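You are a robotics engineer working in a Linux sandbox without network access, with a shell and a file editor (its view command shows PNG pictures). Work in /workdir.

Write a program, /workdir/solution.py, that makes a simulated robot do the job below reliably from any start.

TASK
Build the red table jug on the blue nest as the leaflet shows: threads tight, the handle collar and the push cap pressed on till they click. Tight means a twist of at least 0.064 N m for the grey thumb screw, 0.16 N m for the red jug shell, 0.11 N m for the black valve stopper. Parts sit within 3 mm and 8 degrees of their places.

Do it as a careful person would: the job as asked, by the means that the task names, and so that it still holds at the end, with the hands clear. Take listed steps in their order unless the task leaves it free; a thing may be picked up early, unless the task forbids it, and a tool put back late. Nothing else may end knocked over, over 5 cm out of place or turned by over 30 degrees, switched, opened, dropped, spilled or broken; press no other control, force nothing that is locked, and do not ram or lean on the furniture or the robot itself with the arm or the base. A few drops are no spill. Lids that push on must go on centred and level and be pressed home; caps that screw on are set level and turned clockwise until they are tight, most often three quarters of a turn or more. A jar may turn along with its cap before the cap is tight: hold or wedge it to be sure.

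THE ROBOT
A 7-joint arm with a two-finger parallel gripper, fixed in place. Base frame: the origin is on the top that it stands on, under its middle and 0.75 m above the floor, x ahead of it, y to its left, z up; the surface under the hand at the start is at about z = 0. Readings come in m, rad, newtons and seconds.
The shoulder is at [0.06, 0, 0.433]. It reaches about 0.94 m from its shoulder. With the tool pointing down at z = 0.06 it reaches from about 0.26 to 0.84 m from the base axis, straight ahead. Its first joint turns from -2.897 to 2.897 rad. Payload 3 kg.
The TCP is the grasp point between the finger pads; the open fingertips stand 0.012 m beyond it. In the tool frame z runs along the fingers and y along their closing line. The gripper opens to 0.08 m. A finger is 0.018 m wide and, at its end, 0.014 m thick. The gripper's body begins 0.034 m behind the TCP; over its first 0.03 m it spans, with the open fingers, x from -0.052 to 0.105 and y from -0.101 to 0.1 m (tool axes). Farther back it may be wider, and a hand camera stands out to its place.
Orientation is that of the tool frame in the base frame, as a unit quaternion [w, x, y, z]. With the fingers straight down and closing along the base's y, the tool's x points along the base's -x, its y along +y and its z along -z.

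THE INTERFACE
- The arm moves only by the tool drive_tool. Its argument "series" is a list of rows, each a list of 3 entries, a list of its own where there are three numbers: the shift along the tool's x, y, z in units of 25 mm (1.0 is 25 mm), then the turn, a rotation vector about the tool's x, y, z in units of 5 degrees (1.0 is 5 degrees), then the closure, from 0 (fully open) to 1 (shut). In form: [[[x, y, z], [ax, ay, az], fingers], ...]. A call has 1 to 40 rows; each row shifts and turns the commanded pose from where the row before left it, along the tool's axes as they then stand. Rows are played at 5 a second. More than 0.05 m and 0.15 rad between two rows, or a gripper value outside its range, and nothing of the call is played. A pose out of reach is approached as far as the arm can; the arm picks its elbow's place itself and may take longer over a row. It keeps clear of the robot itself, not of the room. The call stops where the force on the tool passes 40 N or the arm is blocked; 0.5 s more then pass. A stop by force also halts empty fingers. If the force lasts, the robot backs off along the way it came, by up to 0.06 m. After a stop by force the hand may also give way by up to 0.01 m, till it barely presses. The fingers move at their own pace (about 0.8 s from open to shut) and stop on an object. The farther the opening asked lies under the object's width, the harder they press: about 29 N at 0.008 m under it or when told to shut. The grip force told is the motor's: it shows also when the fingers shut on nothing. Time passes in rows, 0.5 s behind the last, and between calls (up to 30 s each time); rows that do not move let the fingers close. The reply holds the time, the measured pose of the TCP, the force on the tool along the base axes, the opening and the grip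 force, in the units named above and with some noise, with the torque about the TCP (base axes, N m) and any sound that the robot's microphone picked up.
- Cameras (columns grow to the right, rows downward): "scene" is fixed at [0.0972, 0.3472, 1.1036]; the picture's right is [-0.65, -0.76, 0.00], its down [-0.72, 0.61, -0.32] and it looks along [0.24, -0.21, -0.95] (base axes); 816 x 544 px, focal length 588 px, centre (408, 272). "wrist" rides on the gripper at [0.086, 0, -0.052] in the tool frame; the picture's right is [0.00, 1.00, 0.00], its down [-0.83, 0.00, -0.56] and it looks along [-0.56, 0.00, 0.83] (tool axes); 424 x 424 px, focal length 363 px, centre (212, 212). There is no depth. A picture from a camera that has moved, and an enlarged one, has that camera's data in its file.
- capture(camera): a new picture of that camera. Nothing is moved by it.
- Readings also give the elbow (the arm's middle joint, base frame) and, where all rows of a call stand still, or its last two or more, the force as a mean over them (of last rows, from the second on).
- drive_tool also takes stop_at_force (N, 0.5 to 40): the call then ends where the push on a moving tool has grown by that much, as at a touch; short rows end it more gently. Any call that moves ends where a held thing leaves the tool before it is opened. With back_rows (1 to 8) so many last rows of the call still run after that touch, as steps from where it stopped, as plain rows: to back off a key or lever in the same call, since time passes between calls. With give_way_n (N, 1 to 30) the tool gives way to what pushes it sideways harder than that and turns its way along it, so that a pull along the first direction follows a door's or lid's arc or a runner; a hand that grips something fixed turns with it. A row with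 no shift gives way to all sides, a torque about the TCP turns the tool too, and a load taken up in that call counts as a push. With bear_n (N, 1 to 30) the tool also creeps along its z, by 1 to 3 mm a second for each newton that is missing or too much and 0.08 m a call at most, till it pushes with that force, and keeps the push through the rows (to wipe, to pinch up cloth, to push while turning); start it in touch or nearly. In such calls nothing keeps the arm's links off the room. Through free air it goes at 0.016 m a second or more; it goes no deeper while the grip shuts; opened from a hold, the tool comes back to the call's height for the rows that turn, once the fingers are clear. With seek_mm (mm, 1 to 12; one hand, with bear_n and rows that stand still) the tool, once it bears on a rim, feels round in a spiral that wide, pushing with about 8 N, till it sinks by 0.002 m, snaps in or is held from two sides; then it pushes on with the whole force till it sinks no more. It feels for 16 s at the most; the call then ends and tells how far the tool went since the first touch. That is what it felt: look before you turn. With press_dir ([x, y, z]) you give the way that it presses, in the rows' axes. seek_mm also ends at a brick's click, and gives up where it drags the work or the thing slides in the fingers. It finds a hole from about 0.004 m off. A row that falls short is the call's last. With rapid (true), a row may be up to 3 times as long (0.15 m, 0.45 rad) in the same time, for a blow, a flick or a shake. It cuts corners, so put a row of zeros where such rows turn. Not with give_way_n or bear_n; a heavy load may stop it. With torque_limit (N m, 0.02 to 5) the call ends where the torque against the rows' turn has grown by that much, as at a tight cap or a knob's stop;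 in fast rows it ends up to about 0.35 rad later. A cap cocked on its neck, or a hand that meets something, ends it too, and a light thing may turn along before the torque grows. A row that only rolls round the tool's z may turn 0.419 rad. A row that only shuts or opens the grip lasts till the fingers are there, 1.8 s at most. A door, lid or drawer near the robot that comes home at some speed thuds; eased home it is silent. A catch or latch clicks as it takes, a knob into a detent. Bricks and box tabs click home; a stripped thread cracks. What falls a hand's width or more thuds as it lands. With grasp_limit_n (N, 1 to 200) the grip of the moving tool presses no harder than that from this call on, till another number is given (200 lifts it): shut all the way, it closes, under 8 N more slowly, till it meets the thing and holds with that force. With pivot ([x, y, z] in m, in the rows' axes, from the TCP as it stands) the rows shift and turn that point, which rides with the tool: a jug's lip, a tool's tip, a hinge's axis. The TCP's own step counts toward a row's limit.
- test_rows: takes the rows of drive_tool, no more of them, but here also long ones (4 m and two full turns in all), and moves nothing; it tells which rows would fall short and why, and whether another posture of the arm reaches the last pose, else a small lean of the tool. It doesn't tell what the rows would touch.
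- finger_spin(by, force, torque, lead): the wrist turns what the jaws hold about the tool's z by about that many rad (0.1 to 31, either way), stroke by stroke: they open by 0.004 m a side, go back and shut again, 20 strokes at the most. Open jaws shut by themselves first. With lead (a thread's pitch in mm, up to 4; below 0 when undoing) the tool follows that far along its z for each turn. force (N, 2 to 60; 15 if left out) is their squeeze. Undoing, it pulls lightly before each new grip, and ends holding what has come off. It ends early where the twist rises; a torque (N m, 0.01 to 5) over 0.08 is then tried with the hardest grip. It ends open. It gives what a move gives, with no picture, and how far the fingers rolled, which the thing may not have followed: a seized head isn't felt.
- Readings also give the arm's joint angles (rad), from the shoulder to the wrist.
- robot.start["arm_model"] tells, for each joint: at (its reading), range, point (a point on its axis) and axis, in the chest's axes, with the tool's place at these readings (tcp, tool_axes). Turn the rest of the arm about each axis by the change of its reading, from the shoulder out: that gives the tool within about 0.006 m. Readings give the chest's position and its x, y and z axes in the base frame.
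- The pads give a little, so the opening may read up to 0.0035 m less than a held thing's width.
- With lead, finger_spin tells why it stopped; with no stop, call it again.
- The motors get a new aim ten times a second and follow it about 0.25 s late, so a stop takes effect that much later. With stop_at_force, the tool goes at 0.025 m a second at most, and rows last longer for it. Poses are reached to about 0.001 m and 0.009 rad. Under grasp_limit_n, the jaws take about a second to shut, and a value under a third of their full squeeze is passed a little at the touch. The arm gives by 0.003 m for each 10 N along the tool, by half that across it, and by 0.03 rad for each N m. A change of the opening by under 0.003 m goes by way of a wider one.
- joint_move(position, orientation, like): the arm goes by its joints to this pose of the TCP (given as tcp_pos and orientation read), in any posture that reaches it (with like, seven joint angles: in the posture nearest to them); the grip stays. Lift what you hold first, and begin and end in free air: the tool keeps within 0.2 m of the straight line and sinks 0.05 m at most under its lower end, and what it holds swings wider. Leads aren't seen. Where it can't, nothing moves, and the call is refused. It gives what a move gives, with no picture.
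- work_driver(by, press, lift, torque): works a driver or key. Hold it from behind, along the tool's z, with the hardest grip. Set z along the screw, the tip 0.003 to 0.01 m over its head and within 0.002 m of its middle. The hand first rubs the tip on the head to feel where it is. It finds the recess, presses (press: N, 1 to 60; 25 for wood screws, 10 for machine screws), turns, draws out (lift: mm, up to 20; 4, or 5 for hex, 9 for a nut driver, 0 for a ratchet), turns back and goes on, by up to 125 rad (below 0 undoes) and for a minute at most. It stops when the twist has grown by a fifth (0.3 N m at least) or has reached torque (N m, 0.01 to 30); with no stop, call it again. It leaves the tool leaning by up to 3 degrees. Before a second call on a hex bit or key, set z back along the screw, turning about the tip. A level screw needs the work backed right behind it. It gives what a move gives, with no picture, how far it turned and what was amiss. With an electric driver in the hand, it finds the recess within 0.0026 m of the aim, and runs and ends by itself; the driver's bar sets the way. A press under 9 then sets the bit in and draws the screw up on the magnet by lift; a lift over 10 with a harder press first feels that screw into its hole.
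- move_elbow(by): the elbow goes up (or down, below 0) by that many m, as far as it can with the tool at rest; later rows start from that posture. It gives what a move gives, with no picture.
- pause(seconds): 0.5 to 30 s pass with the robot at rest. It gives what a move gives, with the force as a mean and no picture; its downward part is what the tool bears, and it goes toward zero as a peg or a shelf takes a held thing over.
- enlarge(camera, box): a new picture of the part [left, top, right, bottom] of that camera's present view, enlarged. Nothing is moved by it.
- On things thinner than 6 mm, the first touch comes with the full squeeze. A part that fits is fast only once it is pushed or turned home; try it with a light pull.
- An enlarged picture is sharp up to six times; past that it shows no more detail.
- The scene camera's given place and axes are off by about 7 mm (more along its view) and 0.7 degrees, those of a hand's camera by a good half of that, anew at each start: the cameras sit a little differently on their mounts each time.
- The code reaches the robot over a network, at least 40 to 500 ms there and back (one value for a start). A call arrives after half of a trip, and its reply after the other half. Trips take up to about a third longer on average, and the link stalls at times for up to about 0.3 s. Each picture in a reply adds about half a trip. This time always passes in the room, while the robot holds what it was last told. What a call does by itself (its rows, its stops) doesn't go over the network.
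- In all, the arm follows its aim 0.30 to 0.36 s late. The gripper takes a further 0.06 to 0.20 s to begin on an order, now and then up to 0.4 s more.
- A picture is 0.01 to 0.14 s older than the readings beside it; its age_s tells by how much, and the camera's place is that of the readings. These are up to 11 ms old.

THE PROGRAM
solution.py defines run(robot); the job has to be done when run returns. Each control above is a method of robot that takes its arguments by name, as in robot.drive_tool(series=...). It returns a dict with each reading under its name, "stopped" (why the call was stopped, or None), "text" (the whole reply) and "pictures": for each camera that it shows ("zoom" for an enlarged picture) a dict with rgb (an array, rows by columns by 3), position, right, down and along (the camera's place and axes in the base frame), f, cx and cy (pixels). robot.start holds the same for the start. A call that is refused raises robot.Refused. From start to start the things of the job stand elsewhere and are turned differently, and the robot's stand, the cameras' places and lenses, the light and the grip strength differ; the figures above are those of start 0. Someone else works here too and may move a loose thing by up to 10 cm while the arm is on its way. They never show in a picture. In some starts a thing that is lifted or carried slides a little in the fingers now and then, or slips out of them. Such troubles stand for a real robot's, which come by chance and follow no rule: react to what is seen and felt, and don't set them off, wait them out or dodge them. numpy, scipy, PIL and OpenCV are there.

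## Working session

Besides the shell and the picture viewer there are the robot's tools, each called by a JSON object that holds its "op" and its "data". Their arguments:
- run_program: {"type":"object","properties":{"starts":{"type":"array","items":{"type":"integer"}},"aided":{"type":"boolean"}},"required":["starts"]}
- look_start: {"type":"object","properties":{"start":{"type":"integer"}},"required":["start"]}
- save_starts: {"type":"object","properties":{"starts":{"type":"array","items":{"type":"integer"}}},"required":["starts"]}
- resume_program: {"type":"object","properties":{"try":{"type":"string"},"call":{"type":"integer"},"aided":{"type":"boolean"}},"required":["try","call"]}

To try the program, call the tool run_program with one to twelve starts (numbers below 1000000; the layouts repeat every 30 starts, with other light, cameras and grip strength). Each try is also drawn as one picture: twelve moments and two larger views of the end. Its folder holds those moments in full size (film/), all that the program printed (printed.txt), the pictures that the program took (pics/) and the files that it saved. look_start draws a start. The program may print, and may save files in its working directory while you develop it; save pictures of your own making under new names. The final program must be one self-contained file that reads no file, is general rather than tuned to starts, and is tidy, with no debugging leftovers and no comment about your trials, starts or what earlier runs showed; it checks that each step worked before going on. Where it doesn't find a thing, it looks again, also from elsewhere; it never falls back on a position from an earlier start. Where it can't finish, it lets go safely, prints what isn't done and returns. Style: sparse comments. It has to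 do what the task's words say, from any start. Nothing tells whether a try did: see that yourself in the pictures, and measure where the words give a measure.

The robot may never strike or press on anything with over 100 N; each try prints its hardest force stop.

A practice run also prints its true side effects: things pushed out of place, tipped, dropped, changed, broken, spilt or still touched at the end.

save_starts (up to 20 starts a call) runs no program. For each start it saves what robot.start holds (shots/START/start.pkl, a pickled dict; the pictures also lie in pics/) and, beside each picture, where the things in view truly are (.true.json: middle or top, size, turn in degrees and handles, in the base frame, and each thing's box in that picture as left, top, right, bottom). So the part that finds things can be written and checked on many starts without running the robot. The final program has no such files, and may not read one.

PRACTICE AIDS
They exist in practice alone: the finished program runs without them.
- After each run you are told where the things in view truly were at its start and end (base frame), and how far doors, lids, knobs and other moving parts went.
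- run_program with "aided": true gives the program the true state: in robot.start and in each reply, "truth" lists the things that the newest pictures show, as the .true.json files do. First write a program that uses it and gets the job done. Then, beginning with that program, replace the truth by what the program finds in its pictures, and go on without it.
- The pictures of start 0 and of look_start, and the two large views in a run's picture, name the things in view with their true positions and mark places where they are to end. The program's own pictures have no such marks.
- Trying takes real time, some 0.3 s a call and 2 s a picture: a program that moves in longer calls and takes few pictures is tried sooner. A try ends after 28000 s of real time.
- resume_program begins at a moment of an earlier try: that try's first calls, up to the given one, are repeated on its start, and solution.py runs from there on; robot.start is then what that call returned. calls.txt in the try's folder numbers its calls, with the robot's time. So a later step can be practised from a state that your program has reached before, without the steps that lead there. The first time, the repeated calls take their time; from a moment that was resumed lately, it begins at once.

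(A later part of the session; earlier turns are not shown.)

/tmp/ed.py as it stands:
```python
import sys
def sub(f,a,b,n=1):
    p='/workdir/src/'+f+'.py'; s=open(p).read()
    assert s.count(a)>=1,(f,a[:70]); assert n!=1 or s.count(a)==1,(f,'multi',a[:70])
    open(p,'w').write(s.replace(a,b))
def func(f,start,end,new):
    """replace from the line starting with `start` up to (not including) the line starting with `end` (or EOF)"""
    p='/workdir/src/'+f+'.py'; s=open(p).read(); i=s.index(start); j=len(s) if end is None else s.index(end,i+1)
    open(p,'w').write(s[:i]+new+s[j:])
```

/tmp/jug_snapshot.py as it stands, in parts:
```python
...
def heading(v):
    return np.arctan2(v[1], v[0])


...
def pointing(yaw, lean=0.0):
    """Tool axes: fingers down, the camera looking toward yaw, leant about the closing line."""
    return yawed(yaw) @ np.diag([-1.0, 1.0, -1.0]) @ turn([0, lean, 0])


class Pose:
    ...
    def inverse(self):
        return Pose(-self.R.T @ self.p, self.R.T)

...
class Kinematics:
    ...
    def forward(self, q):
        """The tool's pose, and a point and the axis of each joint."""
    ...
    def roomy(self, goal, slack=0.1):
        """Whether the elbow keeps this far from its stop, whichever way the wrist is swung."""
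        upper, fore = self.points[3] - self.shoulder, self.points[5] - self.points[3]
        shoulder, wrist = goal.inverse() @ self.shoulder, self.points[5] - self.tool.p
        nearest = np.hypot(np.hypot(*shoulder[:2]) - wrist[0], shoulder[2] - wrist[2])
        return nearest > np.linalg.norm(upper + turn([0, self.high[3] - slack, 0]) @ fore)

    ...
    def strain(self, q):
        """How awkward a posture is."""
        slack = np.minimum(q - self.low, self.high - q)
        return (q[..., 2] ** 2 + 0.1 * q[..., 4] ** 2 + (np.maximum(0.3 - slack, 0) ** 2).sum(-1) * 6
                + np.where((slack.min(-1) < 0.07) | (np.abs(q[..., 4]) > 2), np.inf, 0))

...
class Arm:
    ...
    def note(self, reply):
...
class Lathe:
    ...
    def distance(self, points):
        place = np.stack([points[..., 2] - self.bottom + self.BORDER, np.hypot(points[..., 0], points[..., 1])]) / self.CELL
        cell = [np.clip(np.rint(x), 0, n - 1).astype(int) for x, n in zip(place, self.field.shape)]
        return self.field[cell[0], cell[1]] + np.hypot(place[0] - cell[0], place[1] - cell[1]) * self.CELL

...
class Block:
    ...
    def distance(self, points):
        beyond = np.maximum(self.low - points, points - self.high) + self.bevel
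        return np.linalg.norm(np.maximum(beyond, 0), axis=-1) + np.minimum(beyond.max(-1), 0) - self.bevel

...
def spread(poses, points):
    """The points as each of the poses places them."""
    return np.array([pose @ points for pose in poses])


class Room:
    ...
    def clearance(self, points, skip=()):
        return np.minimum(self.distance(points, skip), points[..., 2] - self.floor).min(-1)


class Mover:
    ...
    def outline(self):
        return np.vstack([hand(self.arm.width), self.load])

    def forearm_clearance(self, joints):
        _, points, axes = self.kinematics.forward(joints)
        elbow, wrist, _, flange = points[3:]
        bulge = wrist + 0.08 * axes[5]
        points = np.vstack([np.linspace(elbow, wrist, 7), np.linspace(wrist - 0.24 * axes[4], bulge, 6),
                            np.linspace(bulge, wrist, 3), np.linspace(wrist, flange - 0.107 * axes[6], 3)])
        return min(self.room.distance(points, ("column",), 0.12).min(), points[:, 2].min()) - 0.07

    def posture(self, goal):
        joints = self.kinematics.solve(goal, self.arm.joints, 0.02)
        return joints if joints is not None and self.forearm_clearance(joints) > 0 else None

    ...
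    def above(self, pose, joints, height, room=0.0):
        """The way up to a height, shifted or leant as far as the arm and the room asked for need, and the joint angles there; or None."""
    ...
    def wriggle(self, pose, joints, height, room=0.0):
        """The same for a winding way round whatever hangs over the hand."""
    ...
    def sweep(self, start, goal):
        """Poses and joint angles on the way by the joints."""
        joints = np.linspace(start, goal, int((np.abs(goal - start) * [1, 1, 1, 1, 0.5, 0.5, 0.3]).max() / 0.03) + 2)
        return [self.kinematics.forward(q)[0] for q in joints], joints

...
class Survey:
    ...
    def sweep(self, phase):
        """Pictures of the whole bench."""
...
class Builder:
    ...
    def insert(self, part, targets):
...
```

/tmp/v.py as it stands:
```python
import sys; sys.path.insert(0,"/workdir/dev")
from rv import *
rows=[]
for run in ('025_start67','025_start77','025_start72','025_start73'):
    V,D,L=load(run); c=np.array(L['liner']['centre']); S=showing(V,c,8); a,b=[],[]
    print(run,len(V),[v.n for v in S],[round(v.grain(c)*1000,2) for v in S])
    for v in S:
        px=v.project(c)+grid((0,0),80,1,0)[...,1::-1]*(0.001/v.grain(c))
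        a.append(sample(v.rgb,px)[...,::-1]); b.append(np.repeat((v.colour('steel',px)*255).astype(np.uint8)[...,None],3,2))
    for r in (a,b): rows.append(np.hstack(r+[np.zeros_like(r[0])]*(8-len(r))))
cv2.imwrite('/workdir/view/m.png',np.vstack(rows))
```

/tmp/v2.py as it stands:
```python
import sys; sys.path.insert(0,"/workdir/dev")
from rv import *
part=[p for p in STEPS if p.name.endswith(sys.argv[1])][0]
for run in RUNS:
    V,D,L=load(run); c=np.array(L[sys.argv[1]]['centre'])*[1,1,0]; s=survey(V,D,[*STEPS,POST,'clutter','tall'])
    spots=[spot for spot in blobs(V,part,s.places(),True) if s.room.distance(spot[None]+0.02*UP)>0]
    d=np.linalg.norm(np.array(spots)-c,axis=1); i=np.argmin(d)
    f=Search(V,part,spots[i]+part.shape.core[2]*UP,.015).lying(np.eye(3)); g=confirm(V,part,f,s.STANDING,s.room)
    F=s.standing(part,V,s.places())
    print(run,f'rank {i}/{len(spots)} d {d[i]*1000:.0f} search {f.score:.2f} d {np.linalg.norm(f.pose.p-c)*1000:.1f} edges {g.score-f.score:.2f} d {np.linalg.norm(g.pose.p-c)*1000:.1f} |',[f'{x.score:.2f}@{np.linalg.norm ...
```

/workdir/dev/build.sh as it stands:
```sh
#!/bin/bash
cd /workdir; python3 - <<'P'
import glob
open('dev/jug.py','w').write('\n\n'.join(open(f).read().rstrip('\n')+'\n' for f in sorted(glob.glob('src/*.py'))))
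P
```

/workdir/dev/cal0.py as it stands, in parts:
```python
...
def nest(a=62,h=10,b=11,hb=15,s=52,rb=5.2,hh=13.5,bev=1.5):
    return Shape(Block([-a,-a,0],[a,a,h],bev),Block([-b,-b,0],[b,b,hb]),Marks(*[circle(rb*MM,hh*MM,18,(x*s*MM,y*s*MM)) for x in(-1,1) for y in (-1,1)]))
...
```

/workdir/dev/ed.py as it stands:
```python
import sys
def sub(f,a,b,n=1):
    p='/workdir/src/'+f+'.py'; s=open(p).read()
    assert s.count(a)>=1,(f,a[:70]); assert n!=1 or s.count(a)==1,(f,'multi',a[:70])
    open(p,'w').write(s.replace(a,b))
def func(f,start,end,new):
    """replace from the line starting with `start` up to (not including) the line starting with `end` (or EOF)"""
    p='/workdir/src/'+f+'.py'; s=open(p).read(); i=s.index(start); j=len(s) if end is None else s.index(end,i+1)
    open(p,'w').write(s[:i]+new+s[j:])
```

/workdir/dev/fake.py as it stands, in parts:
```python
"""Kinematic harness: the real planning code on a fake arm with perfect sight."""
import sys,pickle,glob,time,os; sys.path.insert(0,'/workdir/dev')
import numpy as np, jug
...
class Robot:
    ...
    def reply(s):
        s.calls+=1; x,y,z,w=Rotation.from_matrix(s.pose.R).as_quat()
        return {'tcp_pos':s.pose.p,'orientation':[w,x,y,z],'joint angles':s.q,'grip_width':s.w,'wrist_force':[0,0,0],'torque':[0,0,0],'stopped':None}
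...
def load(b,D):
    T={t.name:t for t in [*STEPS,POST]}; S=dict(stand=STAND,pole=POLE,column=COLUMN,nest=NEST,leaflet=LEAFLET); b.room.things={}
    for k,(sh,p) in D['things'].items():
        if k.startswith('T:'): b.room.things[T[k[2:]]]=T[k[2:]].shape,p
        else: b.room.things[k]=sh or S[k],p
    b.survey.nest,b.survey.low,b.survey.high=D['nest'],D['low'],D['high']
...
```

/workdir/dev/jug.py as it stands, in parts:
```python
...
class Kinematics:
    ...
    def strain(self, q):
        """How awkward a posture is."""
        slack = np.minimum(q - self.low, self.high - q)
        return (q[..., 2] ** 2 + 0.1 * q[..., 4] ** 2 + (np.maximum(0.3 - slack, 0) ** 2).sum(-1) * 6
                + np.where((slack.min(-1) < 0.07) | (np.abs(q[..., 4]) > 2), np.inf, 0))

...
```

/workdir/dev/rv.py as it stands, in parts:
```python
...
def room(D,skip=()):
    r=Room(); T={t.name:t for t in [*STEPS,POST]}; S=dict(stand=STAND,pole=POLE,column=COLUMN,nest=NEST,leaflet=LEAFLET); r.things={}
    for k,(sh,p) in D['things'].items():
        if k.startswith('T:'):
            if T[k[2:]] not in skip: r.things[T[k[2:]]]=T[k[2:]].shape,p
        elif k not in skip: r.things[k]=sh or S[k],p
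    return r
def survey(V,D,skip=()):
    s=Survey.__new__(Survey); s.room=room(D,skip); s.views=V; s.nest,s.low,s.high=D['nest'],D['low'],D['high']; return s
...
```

{"op": "run_program", "data": {"starts": [78,79,80,81,83,84,85,86,87,88,89]}}

```text
start 78: the program ran to its end; ended at 148 s after 90 calls; force stops 0; side effects: none; picture: runs/026_start78/film.png
truly, at the start (base frame, m): black jug foot middle [0.448, 0.444, 0.013], turned 11.0 degrees; brown rubber cushion middle [0.632, 0.36, 0.01], turned 111.0 degrees; wide glass liner middle [0.592, 0.236, 0.056], turned 122.0 degrees; white neck gasket middle [0.333, 0.306, 0.006], turned -6.0 degrees; gold trim ring middle [0.268, 0.094, 0.005], turned -70.0 degrees; steel tea strainer middle [0.254, 0.242, 0.023], turned -105.0 degrees; yellow valve pin middle [0.46, 0.136, 0.015], turned -105.0 degrees; grey thumb screw middle [0.628, 0.504, 0.013], turned -142.0 degrees; red jug shell middle [0.788, 0.316, 0.072], turned -138.0 degrees; black handle collar middle [0.389, -0.202, 0.025], turned 72.0 degrees; black valve stopper middle [0.291, -0.072, 0.014], turned -29.0 degrees; red push cap middle [0.342, 0.03, 0.009], turned -79.0 degrees
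truly, at the end (base frame, m): black jug foot middle [0.448, 0.444, 0.013], turned 11.0 degrees; brown rubber cushion middle [0.632, 0.36, 0.01], turned 111.0 degrees; wide glass liner middle [0.592, 0.236, 0.056], turned 122.0 degrees; white neck gasket middle [0.333, 0.306, 0.006], turned -6.0 degrees; gold trim ring middle [0.268, 0.094, 0.005], turned -70.0 degrees; steel tea strainer middle [0.254, 0.242, 0.023], turned -105.0 degrees; yellow valve pin middle [0.46, 0.136, 0.015], turned -105.0 degrees; grey thumb screw middle [0.628, 0.504, 0.013], turned -142.0 degrees; red jug shell middle [0.788, 0.316, 0.072], turned -138.0 degrees; black handle collar middle [0.389, -0.202, 0.025], turned 72.0 degrees; black valve stopper middle [0.291, -0.072, 0.014], turned -29.0 degrees; red push cap middle [0.342, 0.03, 0.009], turned -79.0 degrees; jug leaflet middle [0.652, -0.026, 0.133], turned -134.0 degrees; red buffer middle [0.11, -0.202, 0.011], turned -135.0 degrees; silver core plate middle [0.103, -0.343, 0.008], turned -135.0 degrees
sim 148 real 518 cpu 76 mem 219 ['52:REFUSED joint_move it found no way there; nothin']

start 79: the program ran to its end; ended at 160 s after 89 calls; force stops 0; side effects: none; picture: runs/026_start79/film.png
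truly, at the start (base frame, m): black jug foot middle [0.658, -0.236, 0.013], turned -98.0 degrees; brown rubber cushion middle [0.357, -0.418, 0.01], turned -165.0 degrees; wide glass liner middle [0.498, -0.252, 0.056], turned -34.0 degrees; white neck gasket middle [0.267, -0.144, 0.006], turned 101.0 degrees; gold trim ring middle [0.243, -0.292, 0.005], turned -81.0 degrees; steel tea strainer middle [0.451, -0.378, 0.023], turned 158.0 degrees; yellow valve pin middle [0.566, -0.345, 0.015], turned 106.0 degrees; grey thumb screw middle [0.393, -0.118, 0.013], turned 152.0 degrees; red jug shell middle [0.775, -0.465, 0.072], turned -114.0 degrees; black handle collar middle [0.087, -0.52, 0.026], turned -90.0 degrees; black valve stopper middle [0.094, -0.307, 0.014], turned -119.0 degrees; red push cap middle [-0.021, -0.335, 0.009], turned 143.0 degrees
truly, at the end (base frame, m): black jug foot middle [0.658, -0.236, 0.013], turned -98.0 degrees; brown rubber cushion middle [0.357, -0.418, 0.01], turned -165.0 degrees; wide glass liner middle [0.498, -0.252, 0.056], turned -34.0 degrees; white neck gasket middle [0.267, -0.144, 0.006], turned 101.0 degrees; gold trim ring middle [0.243, -0.292, 0.005], turned -81.0 degrees; steel tea strainer middle [0.451, -0.378, 0.023], turned 158.0 degrees; yellow valve pin middle [0.566, -0.345, 0.015], turned 106.0 degrees; grey thumb screw middle [0.393, -0.118, 0.013], turned 152.0 degrees; red jug shell middle [0.775, -0.465, 0.072], turned -114.0 degrees; black handle collar middle [0.087, -0.52, 0.026], turned -90.0 degrees; black valve stopper middle [0.094, -0.307, 0.014], turned -119.0 degrees; red push cap middle [-0.021, -0.335, 0.009], turned 143.0 degrees; red buffer middle [-0.115, -0.32, 0.011],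 turned -180.0 degrees; silver core plate middle [-0.22, -0.415, 0.008], turned 180.0 degrees; jug leaflet middle [0.408, -0.58, 0.133], turned -177.0 degrees
sim 159 real 531 cpu 79 mem 217 []

start 80: the program ran to its end; ended at 142 s after 87 calls; force stops 0; side effects: none; picture: runs/026_start80/film.png
truly, at the start (base frame, m): black jug foot middle [0.582, 0.248, 0.013], turned -137.0 degrees; brown rubber cushion middle [0.684, 0.345, 0.01], turned 29.0 degrees; wide glass liner middle [0.735, 0.161, 0.056], turned 154.0 degrees; white neck gasket middle [0.391, 0.047, 0.006], turned -89.0 degrees; gold trim ring middle [0.386, 0.237, 0.005], turned -122.0 degrees; steel tea strainer middle [0.569, 0.025, 0.023], turned 63.0 degrees; yellow valve pin middle [0.605, 0.097, 0.015], turned 165.0 degrees; grey thumb screw middle [0.407, 0.336, 0.013], turned -31.0 degrees; red jug shell middle [0.851, 0.267, 0.072], turned -157.0 degrees; black handle collar middle [0.432, -0.285, 0.025], turned 23.0 degrees; black valve stopper middle [0.466, -0.025, 0.014], turned 48.0 degrees; red push cap middle [0.254, -0.083, 0.009], turned 66.0 degrees; red buffer middle [0.18, -0.272, 0.011], turned -135.0 degrees; jug leaflet middle [0.727, -0.105, 0.133], turned -135.0 degrees; red buffer middle [0.127, -0.219, 0.011], turned -135.0 degrees
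truly, at the end (base frame, m): black jug foot middle [0.582, 0.248, 0.013], turned -137.0 degrees; brown rubber cushion middle [0.684, 0.345, 0.01], turned 29.0 degrees; wide glass liner middle [0.735, 0.161, 0.056], turned 154.0 degrees; white neck gasket middle [0.391, 0.047, 0.006], turned -89.0 degrees; gold trim ring middle [0.386, 0.237, 0.005], turned -122.0 degrees; steel tea strainer middle [0.569, 0.025, 0.023], turned 63.0 degrees; yellow valve pin middle [0.605, 0.097, 0.015], turned 165.0 degrees; grey thumb screw middle [0.407, 0.336, 0.013], turned -31.0 degrees; red jug shell middle [0.851, 0.267, 0.072], turned -157.0 degrees; black handle collar middle [0.432, -0.285, 0.025], turned 23.0 degrees; black valve stopper middle [0.466, -0.025, 0.014], turned 48.0 degrees; red push cap middle [0.254, -0.083, 0.009], turned 66.0 degrees; red buffer middle [0.18, -0.272, 0.011], turned -135.0 degrees; silver core plate middle [0.173, -0.414, 0.008], turned -135.0 degrees; jug leaflet middle [0.727, -0.105, 0.133], turned -135.0 degrees; red buffer middle [0.127, -0.219, 0.011], turned -135.0 degrees
sim 142 real 510 cpu 76 mem 232 []

start 81: the program ran to its end; ended at 146 s after 84 calls; force stops 0; side effects: none; picture: runs/026_start81/film.png
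truly, at the start (base frame, m): black jug foot middle [0.239, 0.119, 0.013], turned 30.0 degrees; brown rubber cushion middle [0.488, 0.388, 0.01], turned 63.0 degrees; wide glass liner middle [0.727, 0.369, 0.056], turned -95.0 degrees; white neck gasket middle [0.603, 0.088, 0.006], turned -87.0 degrees; gold trim ring middle [0.23, -0.038, 0.005], turned -125.0 degrees; steel tea strainer middle [0.322, 0.045, 0.023], turned 120.0 degrees; yellow valve pin middle [0.256, 0.019, 0.015], turned 155.0 degrees; grey thumb screw middle [0.476, 0.226, 0.013], turned -91.0 degrees; red jug shell middle [0.67, 0.189, 0.072], turned -168.0 degrees; black handle collar middle [0.554, 0.042, 0.025], turned 42.0 degrees; black valve stopper middle [0.367, -0.019, 0.014], turned 4.0 degrees; red push cap middle [0.275, -0.133, 0.009], turned 42.0 degrees
truly, at the end (base frame, m): black jug foot middle [0.239, 0.119, 0.013], turned 30.0 degrees; brown rubber cushion middle [0.488, 0.388, 0.01], turned 63.0 degrees; wide glass liner middle [0.727, 0.369, 0.056], turned -95.0 degrees; white neck gasket middle [0.603, 0.088, 0.006], turned -87.0 degrees; gold trim ring middle [0.23, -0.038, 0.005], turned -125.0 degrees; steel tea strainer middle [0.322, 0.045, 0.023], turned 120.0 degrees; yellow valve pin middle [0.256, 0.019, 0.015], turned 155.0 degrees; grey thumb screw middle [0.476, 0.226, 0.013], turned -91.0 degrees; red jug shell middle [0.67, 0.189, 0.072], turned -168.0 degrees; black handle collar middle [0.554, 0.042, 0.025], turned 42.0 degrees; black valve stopper middle [0.367, -0.019, 0.014], turned 4.0 degrees; red push cap middle [0.275, -0.133, 0.009], turned 42.0 degrees; jug leaflet middle [0.651, -0.104, 0.133], turned -135.0 degrees
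sim 146 real 588 cpu 98 mem 216 []

start 83: the program ran to its end; ended at 64 s after 44 calls; force stops 0; side effects: none; picture: runs/026_start83/film.png
truly, at the start (base frame, m): black jug foot middle [0.556, 0.313, 0.013], turned 138.0 degrees; brown rubber cushion middle [0.698, 0.227, 0.01], turned -51.0 degrees; wide glass liner middle [0.617, 0.176, 0.056], turned -157.0 degrees; white neck gasket middle [0.331, 0.329, 0.006], turned -107.0 degrees; gold trim ring middle [0.327, -0.003, 0.005], turned -139.0 degrees; steel tea strainer middle [0.491, 0.051, 0.023], turned -80.0 degrees; yellow valve pin middle [0.401, 0.024, 0.015], turned 87.0 degrees; grey thumb screw middle [0.624, 0.38, 0.013], turned 80.0 degrees; red jug shell middle [0.76, 0.36, 0.072], turned -96.0 degrees; black handle collar middle [0.332, 0.192, 0.032], turned -157.0 degrees; black valve stopper middle [0.214, -0.005, 0.014], turned -47.0 degrees; red push cap middle [0.289, 0.059, 0.009], turned -118.0 degrees
truly, at the end (base frame, m): black jug foot middle [0.556, 0.313, 0.013], turned 138.0 degrees; brown rubber cushion middle [0.698, 0.227, 0.01], turned -51.0 degrees; wide glass liner middle [0.617, 0.176, 0.056], turned -157.0 degrees; white neck gasket middle [0.331, 0.329, 0.006], turned -107.0 degrees; gold trim ring middle [0.327, -0.003, 0.005], turned -139.0 degrees; steel tea strainer middle [0.491, 0.051, 0.023], turned -80.0 degrees; yellow valve pin middle [0.401, 0.024, 0.015], turned 87.0 degrees; grey thumb screw middle [0.624, 0.38, 0.013], turned 80.0 degrees; red jug shell middle [0.76, 0.36, 0.072], turned -96.0 degrees; black handle collar middle [0.332, 0.192, 0.032], turned -157.0 degrees; black valve stopper middle [0.214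, -0.005, 0.014], turned -47.0 degrees; red push cap middle [0.289, 0.059, 0.009], turned -118.0 degrees
sim 63 real 944 cpu 339 mem 208 []

start 84: the program ran to its end; ended at 265 s after 103 calls; force stops 0; side effects: none; picture: runs/026_start84/film.png
truly, at the start (base frame, m): black jug foot middle [0.372, 0.338, 0.013], turned -78.0 degrees; brown rubber cushion middle [0.688, 0.378, 0.01], turned -69.0 degrees; wide glass liner middle [0.513, 0.431, 0.056], turned 27.0 degrees; white neck gasket middle [0.331, -0.009, 0.006], turned -142.0 degrees; gold trim ring middle [0.581, 0.225, 0.005], turned -36.0 degrees; steel tea strainer middle [0.494, 0.249, 0.023], turned 90.0 degrees; yellow valve pin middle [0.267, -0.094, 0.015], turned -2.0 degrees; grey thumb screw middle [0.588, 0.389, 0.013], turned -172.0 degrees; red jug shell middle [0.78, 0.302, 0.072], turned 64.0 degrees; black handle collar middle [0.437, -0.218, 0.025], turned -125.0 degrees; black valve stopper middle [0.243, 0.059, 0.014], turned 137.0 degrees; red push cap middle [0.485, 0.09, 0.009], turned -125.0 degrees; jug leaflet middle [0.672, -0.03, 0.133], turned -135.0 degrees
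truly, at the end (base frame, m): black jug foot middle [0.372, 0.338, 0.013], turned -78.0 degrees; brown rubber cushion middle [0.688, 0.378, 0.01], turned -69.0 degrees; wide glass liner middle [0.513, 0.431, 0.056], turned 27.0 degrees; white neck gasket middle [0.331, -0.009, 0.006], turned -142.0 degrees; gold trim ring middle [0.581, 0.225, 0.005], turned -36.0 degrees; steel tea strainer middle [0.494, 0.249, 0.023], turned 90.0 degrees; yellow valve pin middle [0.267, -0.094, 0.015], turned -2.0 degrees; grey thumb screw middle [0.588, 0.389, 0.013], turned -172.0 degrees; red jug shell middle [0.78, 0.302, 0.072], turned 64.0 degrees; black handle collar middle [0.437, -0.218, 0.025], turned -125.0 degrees; black valve stopper middle [0.243, 0.059, 0.014], turned 137.0 degrees; red push cap middle [0.485, 0.09, 0.009], turned -125.0 degrees; jug leaflet middle [0.672, -0.03, 0.133], turned -135.0 degrees; silver core plate middle [0.102, -0.343, 0.008], turned -135.0 degrees
sim 264 real 954 cpu 237 mem 208 []

start 85: the program ran to its end; ended at 105 s after 55 calls; force stops 0; side effects: none; picture: runs/026_start85/film.png
truly, at the start (base frame, m): black jug foot middle [0.376, 0.419, 0.013], turned 93.0 degrees; brown rubber cushion middle [0.727, 0.4, 0.01], turned 127.0 degrees; wide glass liner middle [0.617, 0.211, 0.056], turned -49.0 degrees; white neck gasket middle [0.263, 0.15, 0.006], turned 27.0 degrees; gold trim ring middle [0.505, 0.114, 0.005], turned 158.0 degrees; steel tea strainer middle [0.492, 0.359, 0.023], turned 23.0 degrees; yellow valve pin middle [0.574, 0.151, 0.015], turned -163.0 degrees; grey thumb screw middle [0.632, 0.322, 0.013], turned -42.0 degrees; red jug shell middle [0.803, 0.289, 0.072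], turned 34.0 degrees; black handle collar middle [0.347, -0.257, 0.025], turned -94.0 degrees; black valve stopper middle [0.262, -0.041, 0.014], turned -177.0 degrees; red push cap middle [0.288, 0.086, 0.009], turned 42.0 degrees; jug leaflet middle [0.663, -0.031, 0.133], turned -133.0 degrees
truly, at the end (base frame, m): black jug foot middle [0.376, 0.419, 0.013], turned 93.0 degrees; brown rubber cushion middle [0.727, 0.4, 0.01], turned 127.0 degrees; wide glass liner middle [0.617, 0.211, 0.056], turned -49.0 degrees; white neck gasket middle [0.263, 0.15, 0.006], turned 27.0 degrees; gold trim ring middle [0.505, 0.114, 0.005], turned 158.0 degrees; steel tea strainer middle [0.492, 0.359, 0.023], turned 23.0 degrees; yellow valve pin middle [0.574, 0.151, 0.015], turned -163.0 degrees; grey thumb screw middle [0.632, 0.322, 0.013], turned -42.0 degrees; red jug shell middle [0.803, 0.289, 0.072], turned 34.0 degrees; black handle collar middle [0.347, -0.257, 0.025], turned -94.0 degrees; black valve stopper middle [0.262, -0.041, 0.014], turned -177.0 degrees; red push cap middle [0.288, 0.086, 0.009], turned 42.0 degrees; silver core plate middle [0.102, -0.343, 0.008], turned -135.0 degrees; jug leaflet middle [0.663, -0.031, 0.133], turned -133.0 degrees; black ejector plate middle [-0.05, -0.233, 0.006], turned -135.0 degrees
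sim 104 real 872 cpu 249 mem 211 []

start 86: the program ran to its end; ended at 151 s after 89 calls; force stops 0; side effects: none; picture: runs/026_start86/film.png
truly, at the start (base frame, m): black jug foot middle [0.588, -0.155, 0.013], turned -91.0 degrees; brown rubber cushion middle [0.752, -0.45, 0.01], turned -17.0 degrees; wide glass liner middle [0.523, -0.345, 0.056], turned -52.0 degrees; white neck gasket middle [0.259, -0.225, 0.006], turned -8.0 degrees; gold trim ring middle [0.256, -0.309, 0.005], turned 16.0 degrees; steel tea strainer middle [0.401, -0.409, 0.023], turned -146.0 degrees; yellow valve pin middle [0.323, -0.142, 0.015], turned -170.0 degrees; grey thumb screw middle [0.61, -0.28, 0.013], turned 105.0 degrees; red jug shell middle [0.646, -0.386, 0.072], turned -179.0 degrees; black handle collar middle [0.345, -0.37, 0.058], turned 72.0 degrees; black valve stopper middle [0.378, -0.126, 0.014], turned 162.0 degrees; red push cap middle [0.124, -0.309, 0.009], turned -156.0 degrees
truly, at the end (base frame, m): black jug foot middle [0.588, -0.155, 0.013], turned -91.0 degrees; brown rubber cushion middle [0.752, -0.45, 0.01], turned -17.0 degrees; wide glass liner middle [0.523, -0.345, 0.056], turned -52.0 degrees; white neck gasket middle [0.259, -0.225, 0.006], turned -8.0 degrees; gold trim ring middle [0.256, -0.309, 0.005], turned 16.0 degrees; steel tea strainer middle [0.401, -0.409, 0.023], turned -146.0 degrees; yellow valve pin middle [0.323, -0.142, 0.015], turned -170.0 degrees; grey thumb screw middle [0.61, -0.28, 0.013], turned 105.0 degrees; red jug shell middle [0.646, -0.386, 0.072], turned -179.0 degrees; black handle collar middle [0.345, -0.37, 0.058], turned 72.0 degrees; black valve stopper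 middle [0.378, -0.126, 0.014], turned 162.0 degrees; red push cap middle [0.124, -0.309, 0.009], turned -156.0 degrees; jug leaflet middle [0.405, -0.581, 0.133], turned -177.0 degrees
sim 150 real 566 cpu 87 mem 217 []

start 87: the program ran to its end; ended at 165 s after 89 calls; force stops 0; side effects: none; picture: runs/026_start87/film.png
truly, at the start (base frame, m): black jug foot middle [0.464, 0.458, 0.013], turned 134.0 degrees; brown rubber cushion middle [0.588, 0.282, 0.01], turned -89.0 degrees; wide glass liner middle [0.74, 0.54, 0.056], turned -139.0 degrees; white neck gasket middle [0.515, 0.361, 0.006], turned 17.0 degrees; gold trim ring middle [0.358, 0.222, 0.005], turned 47.0 degrees; steel tea strainer middle [0.391, 0.099, 0.023], turned -177.0 degrees; yellow valve pin middle [0.486, -0.204, 0.015], turned -90.0 degrees; grey thumb screw middle [0.754, 0.202, 0.013], turned -169.0 degrees; red jug shell middle [0.634, 0.135, 0.072], turned 138.0 degrees; black handle collar middle [0.479, -0.038, 0.025], turned 23.0 degrees; black valve stopper middle [0.299, 0.047, 0.014], turned 5.0 degrees; red push cap middle [0.294, 0.26, 0.009], turned 129.0 degrees; jug leaflet middle [0.712, -0.055, 0.133], turned -135.0 degrees
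truly, at the end (base frame, m): black jug foot middle [0.464, 0.458, 0.013], turned 134.0 degrees; brown rubber cushion middle [0.588, 0.282, 0.01], turned -89.0 degrees; wide glass liner middle [0.74, 0.54, 0.056], turned -139.0 degrees; white neck gasket middle [0.515, 0.361, 0.006], turned 17.0 degrees; gold trim ring middle [0.358, 0.222, 0.005], turned 47.0 degrees; steel tea strainer middle [0.391, 0.099, 0.023], turned -177.0 degrees; yellow valve pin middle [0.486, -0.204, 0.015], turned -90.0 degrees; grey thumb screw middle [0.754, 0.202, 0.013], turned -169.0 degrees; red jug shell middle [0.634, 0.135, 0.072], turned 138.0 degrees; black handle collar middle [0.479, -0.038, 0.025], turned 23.0 degrees; black valve stopper middle [0.299, 0.047, 0.014], turned 5.0 degrees; red push cap middle [0.294, 0.26, 0.009], turned 129.0 degrees; jug leaflet middle [0.712, -0.055, 0.133], turned -135.0 degrees; red buffer middle [0.18, -0.202, 0.011], turned -135.0 degrees; red buffer middle [0.127, -0.149, 0.011], turned -135.0 degrees
sim 165 real 542 cpu 80 mem 238 []

start 88: the program ran to its end; ended at 165 s after 85 calls; force stops 0; side effects: none; picture: runs/026_start88/film.png
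truly, at the start (base frame, m): black jug foot middle [0.381, 0.328, 0.013], turned 114.0 degrees; brown rubber cushion middle [0.551, 0.402, 0.01], turned 97.0 degrees; wide glass liner middle [0.553, 0.219, 0.056], turned 163.0 degrees; white neck gasket middle [0.448, -0.038, 0.006], turned 114.0 degrees; gold trim ring middle [0.185, 0.082, 0.005], turned -2.0 degrees; steel tea strainer middle [0.236, 0.253, 0.023], turned -17.0 degrees; yellow valve pin middle [0.544, 0.062, 0.015], turned 11.0 degrees; grey thumb screw middle [0.727, 0.313, 0.013], turned -27.0 degrees; red jug shell middle [0.75, 0.141, 0.072], turned 133.0 degrees; black handle collar middle [0.301, -0.145, 0.015], turned 9.0 degrees; black valve stopper middle [0.448, 0.116, 0.014], turned -26.0 degrees; red push cap middle [0.357, -0.012, 0.009], turned -140.0 degrees; jug leaflet middle [0.586, -0.105, 0.133], turned -135.0 degrees
truly, at the end (base frame, m): black jug foot middle [0.381, 0.328, 0.013], turned 114.0 degrees; brown rubber cushion middle [0.551, 0.402, 0.01], turned 97.0 degrees; wide glass liner middle [0.553, 0.219, 0.056], turned 163.0 degrees; white neck gasket middle [0.448, -0.038, 0.006], turned 114.0 degrees; gold trim ring middle [0.185, 0.082, 0.005], turned -2.0 degrees; steel tea strainer middle [0.236, 0.253, 0.023], turned -17.0 degrees; yellow valve pin middle [0.544, 0.062, 0.015], turned 11.0 degrees; grey thumb screw middle [0.727, 0.313, 0.013], turned -27.0 degrees; red jug shell middle [0.75, 0.141, 0.072], turned 133.0 degrees; black handle collar middle [0.301, -0.145, 0.015], turned 9.0 degrees; black valve stopper middle [0.448, 0.116, 0.014], turned -26.0 degrees; red push cap middle [0.357, -0.012, 0.009], turned -140.0 degrees; jug leaflet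 middle [0.586, -0.105, 0.133], turned -135.0 degrees
sim 164 real 618 cpu 103 mem 214 []

start 89: the program ran to its end; ended at 172 s after 88 calls; force stops 0; side effects: none; picture: runs/026_start89/film.png
truly, at the start (base frame, m): black jug foot middle [0.477, 0.421, 0.013], turned 56.0 degrees; brown rubber cushion middle [0.38, 0.348, 0.01], turned 104.0 degrees; wide glass liner middle [0.686, 0.568, 0.056], turned 108.0 degrees; white neck gasket middle [0.534, 0.119, 0.006], turned 121.0 degrees; gold trim ring middle [0.339, 0.036, 0.005], turned -13.0 degrees; steel tea strainer middle [0.432, 0.098, 0.023], turned -111.0 degrees; yellow valve pin middle [0.611, 0.241, 0.015], turned -47.0 degrees; grey thumb screw middle [0.58, 0.504, 0.013], turned -132.0 degrees; red jug shell middle [0.851, 0.327, 0.072], turned -123.0 degrees; black handle collar middle [0.362, -0.105, 0.063], turned 45.0 degrees; black valve stopper middle [0.306, 0.209, 0.014], turned 137.0 degrees; jug leaflet middle [0.684, 0.029, 0.133], turned -133.0 degrees
truly, at the end (base frame, m): black jug foot middle [0.477, 0.421, 0.013], turned 56.0 degrees; brown rubber cushion middle [0.38, 0.348, 0.01], turned 104.0 degrees; wide glass liner middle [0.686, 0.568, 0.056], turned 108.0 degrees; white neck gasket middle [0.534, 0.119, 0.006], turned 121.0 degrees; gold trim ring middle [0.339, 0.036, 0.005], turned -13.0 degrees; steel tea strainer middle [0.432, 0.098, 0.023], turned -111.0 degrees; yellow valve pin middle [0.611, 0.241, 0.015], turned -47.0 degrees; grey thumb screw middle [0.58, 0.504, 0.013], turned -132.0 degrees; red jug shell middle [0.851, 0.327, 0.072], turned -123.0 degrees; black handle collar middle [0.362, -0.105, 0.063],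 turned 45.0 degrees; black valve stopper middle [0.306, 0.209, 0.014], turned 137.0 degrees; red push cap middle [0.538, -0.188, 0.009], turned 111.0 degrees; red buffer middle [0.145, -0.166, 0.011], turned -135.0 degrees; jug leaflet middle [0.684, 0.029, 0.133], turned -133.0 degrees; silver core plate middle [0.138, -0.308, 0.008], turned -135.0 degrees
sim 172 real 438 cpu 58 mem 224 ['67:REFUSED joint_move it found no way there; nothin']
```

```bash
cd /workdir; python3 dev/cmp.py 026; cat /tmp/f1.txt
```

```text
78 worst 1.9 collar d[ 2.  4. -1.] tilt 90/91 yaw 72/72.0 post leaflet [-24. 234.] bench [-576. -356.] [612. 441.]
79 worst 1.6 collar d[ 0. -3.  1.] tilt 92/90 yaw -91/-90.0 post leaflet [-30. 234.] bench [-576. -356.] [612. 441.]
80 worst 1.4 collar d[2. 2. 0.] tilt 93/91 yaw 23/23.0 post leaflet [-18. 240.] bench [-576. -356.] [612. 441.]
81 worst 1.6 collar d[ 2.  3. -1.] tilt 90/91 yaw 41/42.0 post leaflet [-12. 240.] bench [-576. -356.] [810. 446.]
83 worst 1.4 MISSING collar post leaflet [-12. 234.] bench [-572. -351.] [612. 441.]
84 worst 1.8 MISSING liner collar d[-2. -3.  1.] tilt 92/91 yaw -126/-125.0 post leaflet [-42. 246.] bench [-576. -356.] [612. 441.]
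85 worst 2.3 collar d[-1. -3.  4.] tilt 92/91 yaw -93/-94.0 post leaflet [-24. 240.] bench [-576. -351.] [612. 441.]
86 worst 1.9 collar d[1. 2. 1.] tilt 170/170 yaw 72/72.0 post leaflet [-30. 234.] bench [-576. -356.] [612. 441.]
87 worst 1.5 collar d[ 4.  0. -1.] tilt 91/91 yaw 22/23.0 post leaflet [ -0. 240.] bench [-572. -356.] [612. 441.]
88 worst 1.3 collar d[ 2.  1. -1.] tilt 44/43 yaw 9/9.0 post leaflet [-24. 240.] bench [-576. -356.] [716. 441.]
89 worst 2.1 collar d[ 2.  3. -0.] tilt 0/0 yaw 45/45.0 post leaflet [-30. 216.] bench [-576. -356.] [612. 441.]
10 D r0.41 75s ok collar:rest0.3/1.4 pin:inse0.4/0.4 wr1/6 ['unreachable [412.21 -78.14 187.  ]', 'unreachable [412.21 -78.14 157.  ]']
13 D r0.51 119s ok collar:rest0.8/1.0 pin:inse0.6/0.6 cap:inse0.4/0.4 
16 D r0.47 61s ok collar:rest0.2/1.4 wr8/1 ['unreachable [391.29 -53.34 197.  ]', 'unreachable [391.29 -53.34 222.  ]']
17 D r0.51 98s ok arc1.3/0.0 liner:inse0.4/0.4 collar:park0.6/1.0 collar:rest0.2/1.4 
2 D r0.47 63s ok  
```

```bash
cd /workdir; for n in 83 85 84; do echo == $n; grep -v accept runs/026_start$n/log.txt | cut -c1-140 | head -20; grep 'accept glass' runs/026_start$n/log.txt | cut -c1-100; done; tail -n 12 runs/026_start83/calls.txt | cut -c1-220
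```

```text
== 83
5 #4 nest [0.41 0.18 0.  ] 0.89
32 #25 cal 7 7 [406.6  187.06  -0.  ] 45.02 [3.   3.42 0.55] [0.17 0.5  0.03] 0.76 [-0.49  0.43  0.  ]
32 #25 bench -134.98 0.86 [ -6. 234.   0.] [-441. -351.] [351.  436.5]
63 #44 bench -134.98 0.96 [-12. 234.   0.] [-576. -351.] [612. 441.]
63 #44 cal 7 7 [406.59 187.07  -0.  ] -134.95 [2.16 4.11 0.38] [0.26 0.6  0.03] 0.76 [-0.49  0.47  0.  ]
63 #44 bench -134.95 0.96 [-12. 234.   0.] [-571.5 -351. ] [612. 441.]
63 #44 hung 0.01
63 #44 hunt handle collar 1.28 [320.77 216.77   0.  ]
63 #44 hunt handle collar 1.28 [320.77 216.77   0.  ]
63 #44 hunt handle collar 0.91 [321.92 216.37   0.  ]
63 #44 accept glass liner 1.15 [618.05 175.89   0.  ] [-0.  0.  1.]
== 85
4 #4 nest [0.41 0.19 0.  ] 0.94
28 #24 cal 7 7 [405.77 187.55   0.  ] 45.11 [-2.58  2.8  -5.23] [ 0.42 -0.08  0.02] 0.79 [0.88 0.24 0.  ]
28 #24 bench -134.89 0.89 [-12. 240.   0.] [-445.5 -351. ] [526.5 436.5]
59 #43 bench -134.89 0.97 [-24. 240.   0.] [-576. -351.] [612. 441.]
59 #43 cal 7 7 [405.76 187.55   0.  ] -134.88 [-2.96  4.08 -5.55] [ 0.58 -0.04  0.02] 0.79 [0.87 0.15 0.  ]
59 #43 bench -134.88 0.97 [-24. 240.   0.] [-576. -351.] [612. 441.]
59 #43 hung 0.02
59 #43 hunt handle collar 1.34 [ 319.61 -254.91    0.  ]
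59 #43 accept glass liner 1.13 [615.73 211.45   0.  ] [-0.  0.  1.]
== 84
5 #4 nest [0.41 0.19 0.  ] 0.94
32 #25 cal 7 7 [405.75 186.55   0.  ] 45.16 [-0.29  3.06 -5.18] [ 0.39 -0.06 -0.16] 0.80 [0.34 0.5  0.  ]
32 #25 bench -134.84 0.87 [-30. 246.   0.] [-441. -351.] [531.  436.5]
63 #44 bench -134.84 0.96 [-36. 246.   0.] [-571.5 -351. ] [612. 441.]
111 #54 cal 10 10 [405.75 186.56   0.  ] -134.94 [ 1.43 -1.53 -3.72] [-0.17 -0.27 -0.11] 0.79 [0.42 0.57 0.  ]
111 #54 bench -134.94 0.94 [-42. 246.   0.] [-576.  -355.5] [612. 441.]
111 #54 hunt glass liner 0.68 [ 125.32 -297.25    0.  ]
161 #67 examine glass liner 0.66 [-1.    0.    0.06] 0.35
161 #67 hunt glass liner 0.61 [  77.98 -345.26    0.  ]
187 #79 examine glass liner 0.74 [-0.99 -0.01 -0.12] 0.55
187 #79 hunt glass liner 0.59 [ -44.71 -221.85    0.  ]
223 #91 examine glass liner 0.64 [-1.    0.   -0.08] 0.40
223 #91 hung 0.00
223 #91 hunt handle collar 1.30 [ 414.67 -202.89    0.  ]
161 #67 accept glass liner 0.66 [ 160.79 -290.25   23.39] [-1.    0.    0.06]
187 #79 accept glass liner 0.74 [  47.56 -385.35   57.24] [-0.94  0.01 -0.33]
223 #91 accept glass liner 0.64 [ -85.33 -274.83   18.93] [-0.94  0.01  0.34]
33 48.3 s drive_tool
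34 48.5 s capture
35 50.8 s joint_move
36 51.8 s drive_tool
37 52.0 s capture
38 54.5 s joint_move
39 55.5 s drive_tool
40 55.7 s capture
41 58.6 s drive_tool
42 61.9 s joint_move
43 63.3 s drive_tool
44 63.5 s capture
```

```bash
cd /workdir; cat > /tmp/t.py <<'P'
import sys; sys.path.insert(0,'/workdir/dev')
import fake; from fake import *
for n in (83,85):
    D=pickle.load(open(glob.glob(f'/workdir/runs/026_start{n}/dump_room*')[0],'rb'))
    r=Robot(n%30); r.q=D['joints']; r.pose=D['pose']; b=Builder(r); b.arm.note(r.reply()); load(b,D); m=b.mover; b.room.floor=.15
    o=D['pose']@m.outline(); print(n,D['pose'].p,D['pose'].R[:,2],D['joints'],'strain',m.kinematics.strain(D['joints']),'roomy',m.kinematics.roomy(D['pose']),'clear',b.room.clearance(o),'fore',m.forearm_clearance(D['joints']),{getattr(k,'name',k):round(sh.distance(p.inverse()@o).min(),3) for k,(sh,p) in b.room.things.items() if sh.distance(p.inverse()@o).min()<.05})
    for h in (.35,.4,.5): print(h,m.above(D['pose'],D['joints'],h) is not None,m.wriggle(D['pose'],D['joints'],h,.016) is not None)
P
python3 /tmp/t.py; cat /tmp/f1.txt | tail -n +6
```

```text
83 [ 0.07 -0.22  0.52] [-0.15 -0.26 -0.95] [-1.23 -1.36 -0.05  2.84 -0.27  1.46 -2.31] strain 0.07147226140000014 roomy True clear 0.04 fore 0.030744110710173966 {}
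0.35 True True
0.4 True True
0.5 True True
85 [ 0.32 -0.25  0.23] [ 0.13  0.32 -0.94] [-0.66 -0.07 -0.18  2.73  0.48  0.69  0.72] strain 0.0567214 roomy True clear 0.04 fore 0.04999999999999999 {}
0.35 True True
0.4 True True
0.5 True True
```

```bash
cd /workdir; cat >> /tmp/t.py <<'P'
    if n==85: break
    p=b.survey.nest.p; axes=pointing(heading(p)+.9,.2); g=Pose(p-axes@(MOUNT@[0,0,.25]),axes); j=m.posture(g); print('goal',g.p,j)
    for h in (0,.3,.4,.5,.56,.6):
        f=m.above(D['pose'],D['joints'],h); l=m.above(g,j,h)
        if not(f and l): print(h,f is None,l is None); continue
        poses,ang=m.sweep(f[1],l[1]); c=b.room.clearance(spread(poses,m.outline())); fc=np.array([m.forearm_clearance(q) for q in ang[::3]])
        print(h,c.min().round(3),c.argmin(),len(c),(fc*1000).round())
    q=ang[3*fc.argmin()]; _,points,axes=m.kinematics.forward(q); print(q,points[3:])
P
python3 /tmp/t.py | sed -n 5,20p
```

```text
goal [0.4  0.17 0.16] [ 0.42  0.19  0.04  2.68 -0.39  0.43 -0.51]
0 -0.002 56 57 [ 31.  13.  -9. -31. -43. -39. -22.   3.  29.  50.  50.  50.  50.  50.  50.  50.  50.  50.  50.]
0.3 0.04 0 59 [ 31.  12.  -8. -33. -54. -65. -58. -40. -18.   4.  27.  48.  50.  50.  50.  50.  50.  50.  50.  50.]
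0.4 0.04 0 60 [ 31.  12.  -7. -32. -55. -72. -72. -57. -36. -14.   8.  28.  48.  50.  50.  50.  50.  50.  50.  50.]
0.5 0.04 0 60 [ 31.  11.  -7. -32. -56. -75. -78. -62. -40. -19.   3.  24.  44.  50.  50.  50.  50.  50.  50.  50.]
0.56 0.04 0 60 [ 34.  15.  -7. -31. -53. -68. -68. -55. -35. -15.   6.  26.  45.  50.  50.  50.  50.  50.  50.  50.]
0.6 0.04 0 61 [ 38.  20.  -4. -26. -46. -58. -58. -47. -31. -12.   8.  27.  45.  50.  50.  50.  50.  50.  50.  50.  50.]
[-0.71 -1.01 -0.02  2.44 -0.22  1.61 -1.89] [[-0.11  0.15  0.67]
 [ 0.16 -0.1   0.81]
 [ 0.16 -0.1   0.81]
 [ 0.22 -0.18  0.71]]
85 [ 0.32 -0.25  0.23] [ 0.13  0.32 -0.94] [-0.66 -0.07 -0.18  2.73  0.48  0.69  0.72] strain 0.0567214 roomy True clear 0.04 fore 0.04999999999999999 {}
0.35 True True
0.4 True True
0.5 True True
```

```bash
cd /workdir; python3 - <<'P'
import sys; sys.path.insert(0,'dev')
from ed import *
sub('a_core','''        """How awkward a posture is."""''','''        """How awkward a posture is. A flipped wrist, or an elbow that swings out behind, won't do."""''')
sub('a_core','(np.abs(q[..., 4]) > 2), np.inf, 0))','(np.abs(q[..., 4]) > 2) | (q[..., 1] < -0.82), np.inf, 0))')
P
bash dev/build.sh; sed -i 's/^for run in RUNS:/for run in [r for r in RUNS if len(sys.argv)<3 or r.startswith(sys.argv[2])]:/' /tmp/v2.py; cp /tmp/v2.py dev/stand.py; python3 dev/stand.py liner 026 | cut -c1-150; cat /tmp/f1.txt | tail -n +6
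```

```text
026_start78 rank 0/104 d 5 search 0.62 d 3.7 edges 0.62 d 1.6 | ['1.24@2', '0.65@445', '0.55@741']
026_start79 rank 0/88 d 6 search 0.51 d 2.9 edges 0.50 d 0.8 | ['1.00@1', '0.68@725', '0.67@455']
026_start80 rank 0/103 d 2 search 0.67 d 4.6 edges 0.57 d 1.2 | ['1.22@1', '0.83@828', '0.64@807']
026_start81 rank 0/106 d 7 search 0.47 d 2.0 edges 0.56 d 1.5 | ['1.05@2', '0.65@1057', '0.61@386']
026_start83 rank 0/67 d 8 search 0.57 d 2.4 edges 0.56 d 1.1 | ['1.13@1', '0.72@419', '0.68@685']
026_start84 rank 7/70 d 6 search 0.24 d 25.4 edges 0.19 d 20.3 | ['0.70@582', '0.68@825', '0.61@890']
026_start85 rank 0/80 d 5 search 0.59 d 4.3 edges 0.54 d 1.3 | ['1.14@1', '0.68@440', '0.63@788']
026_start86 rank 0/88 d 4 search 0.63 d 4.9 edges 0.62 d 1.1 | ['1.25@1', '0.67@443', '0.61@766']
026_start87 rank 0/72 d 4 search 0.50 d 2.5 edges 0.59 d 0.4 | ['1.10@0', '0.79@1033', '0.69@995']
026_start88 rank 0/77 d 7 search 0.57 d 3.5 edges 0.65 d 0.8 | ['1.23@1', '0.87@825', '0.77@758']
026_start89 rank 0/75 d 8 search 0.48 d 0.4 edges 0.63 d 1.7 | ['1.12@2', '0.80@984', '0.72@984']
4 D r0.42 120s ok ring:inse0.4/0.4 strainer:inse0.4/0.4 collar:rest0.2/1.4 pin:inse0.4/0.4 
```

```bash
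cd /workdir; pgrep -af fake; sed -i "s/for run in (.*/for run in ('026_start84','026_start79'):/" /tmp/v.py; python3 /tmp/v.py | cut -c1-80
```

```text
026_start84 17 [16] [np.float64(1.53)]
026_start79 27 [71, 77, 25, 74, 7, 52, 22, 10] [np.float64(0.66), np.float64(0.7
```

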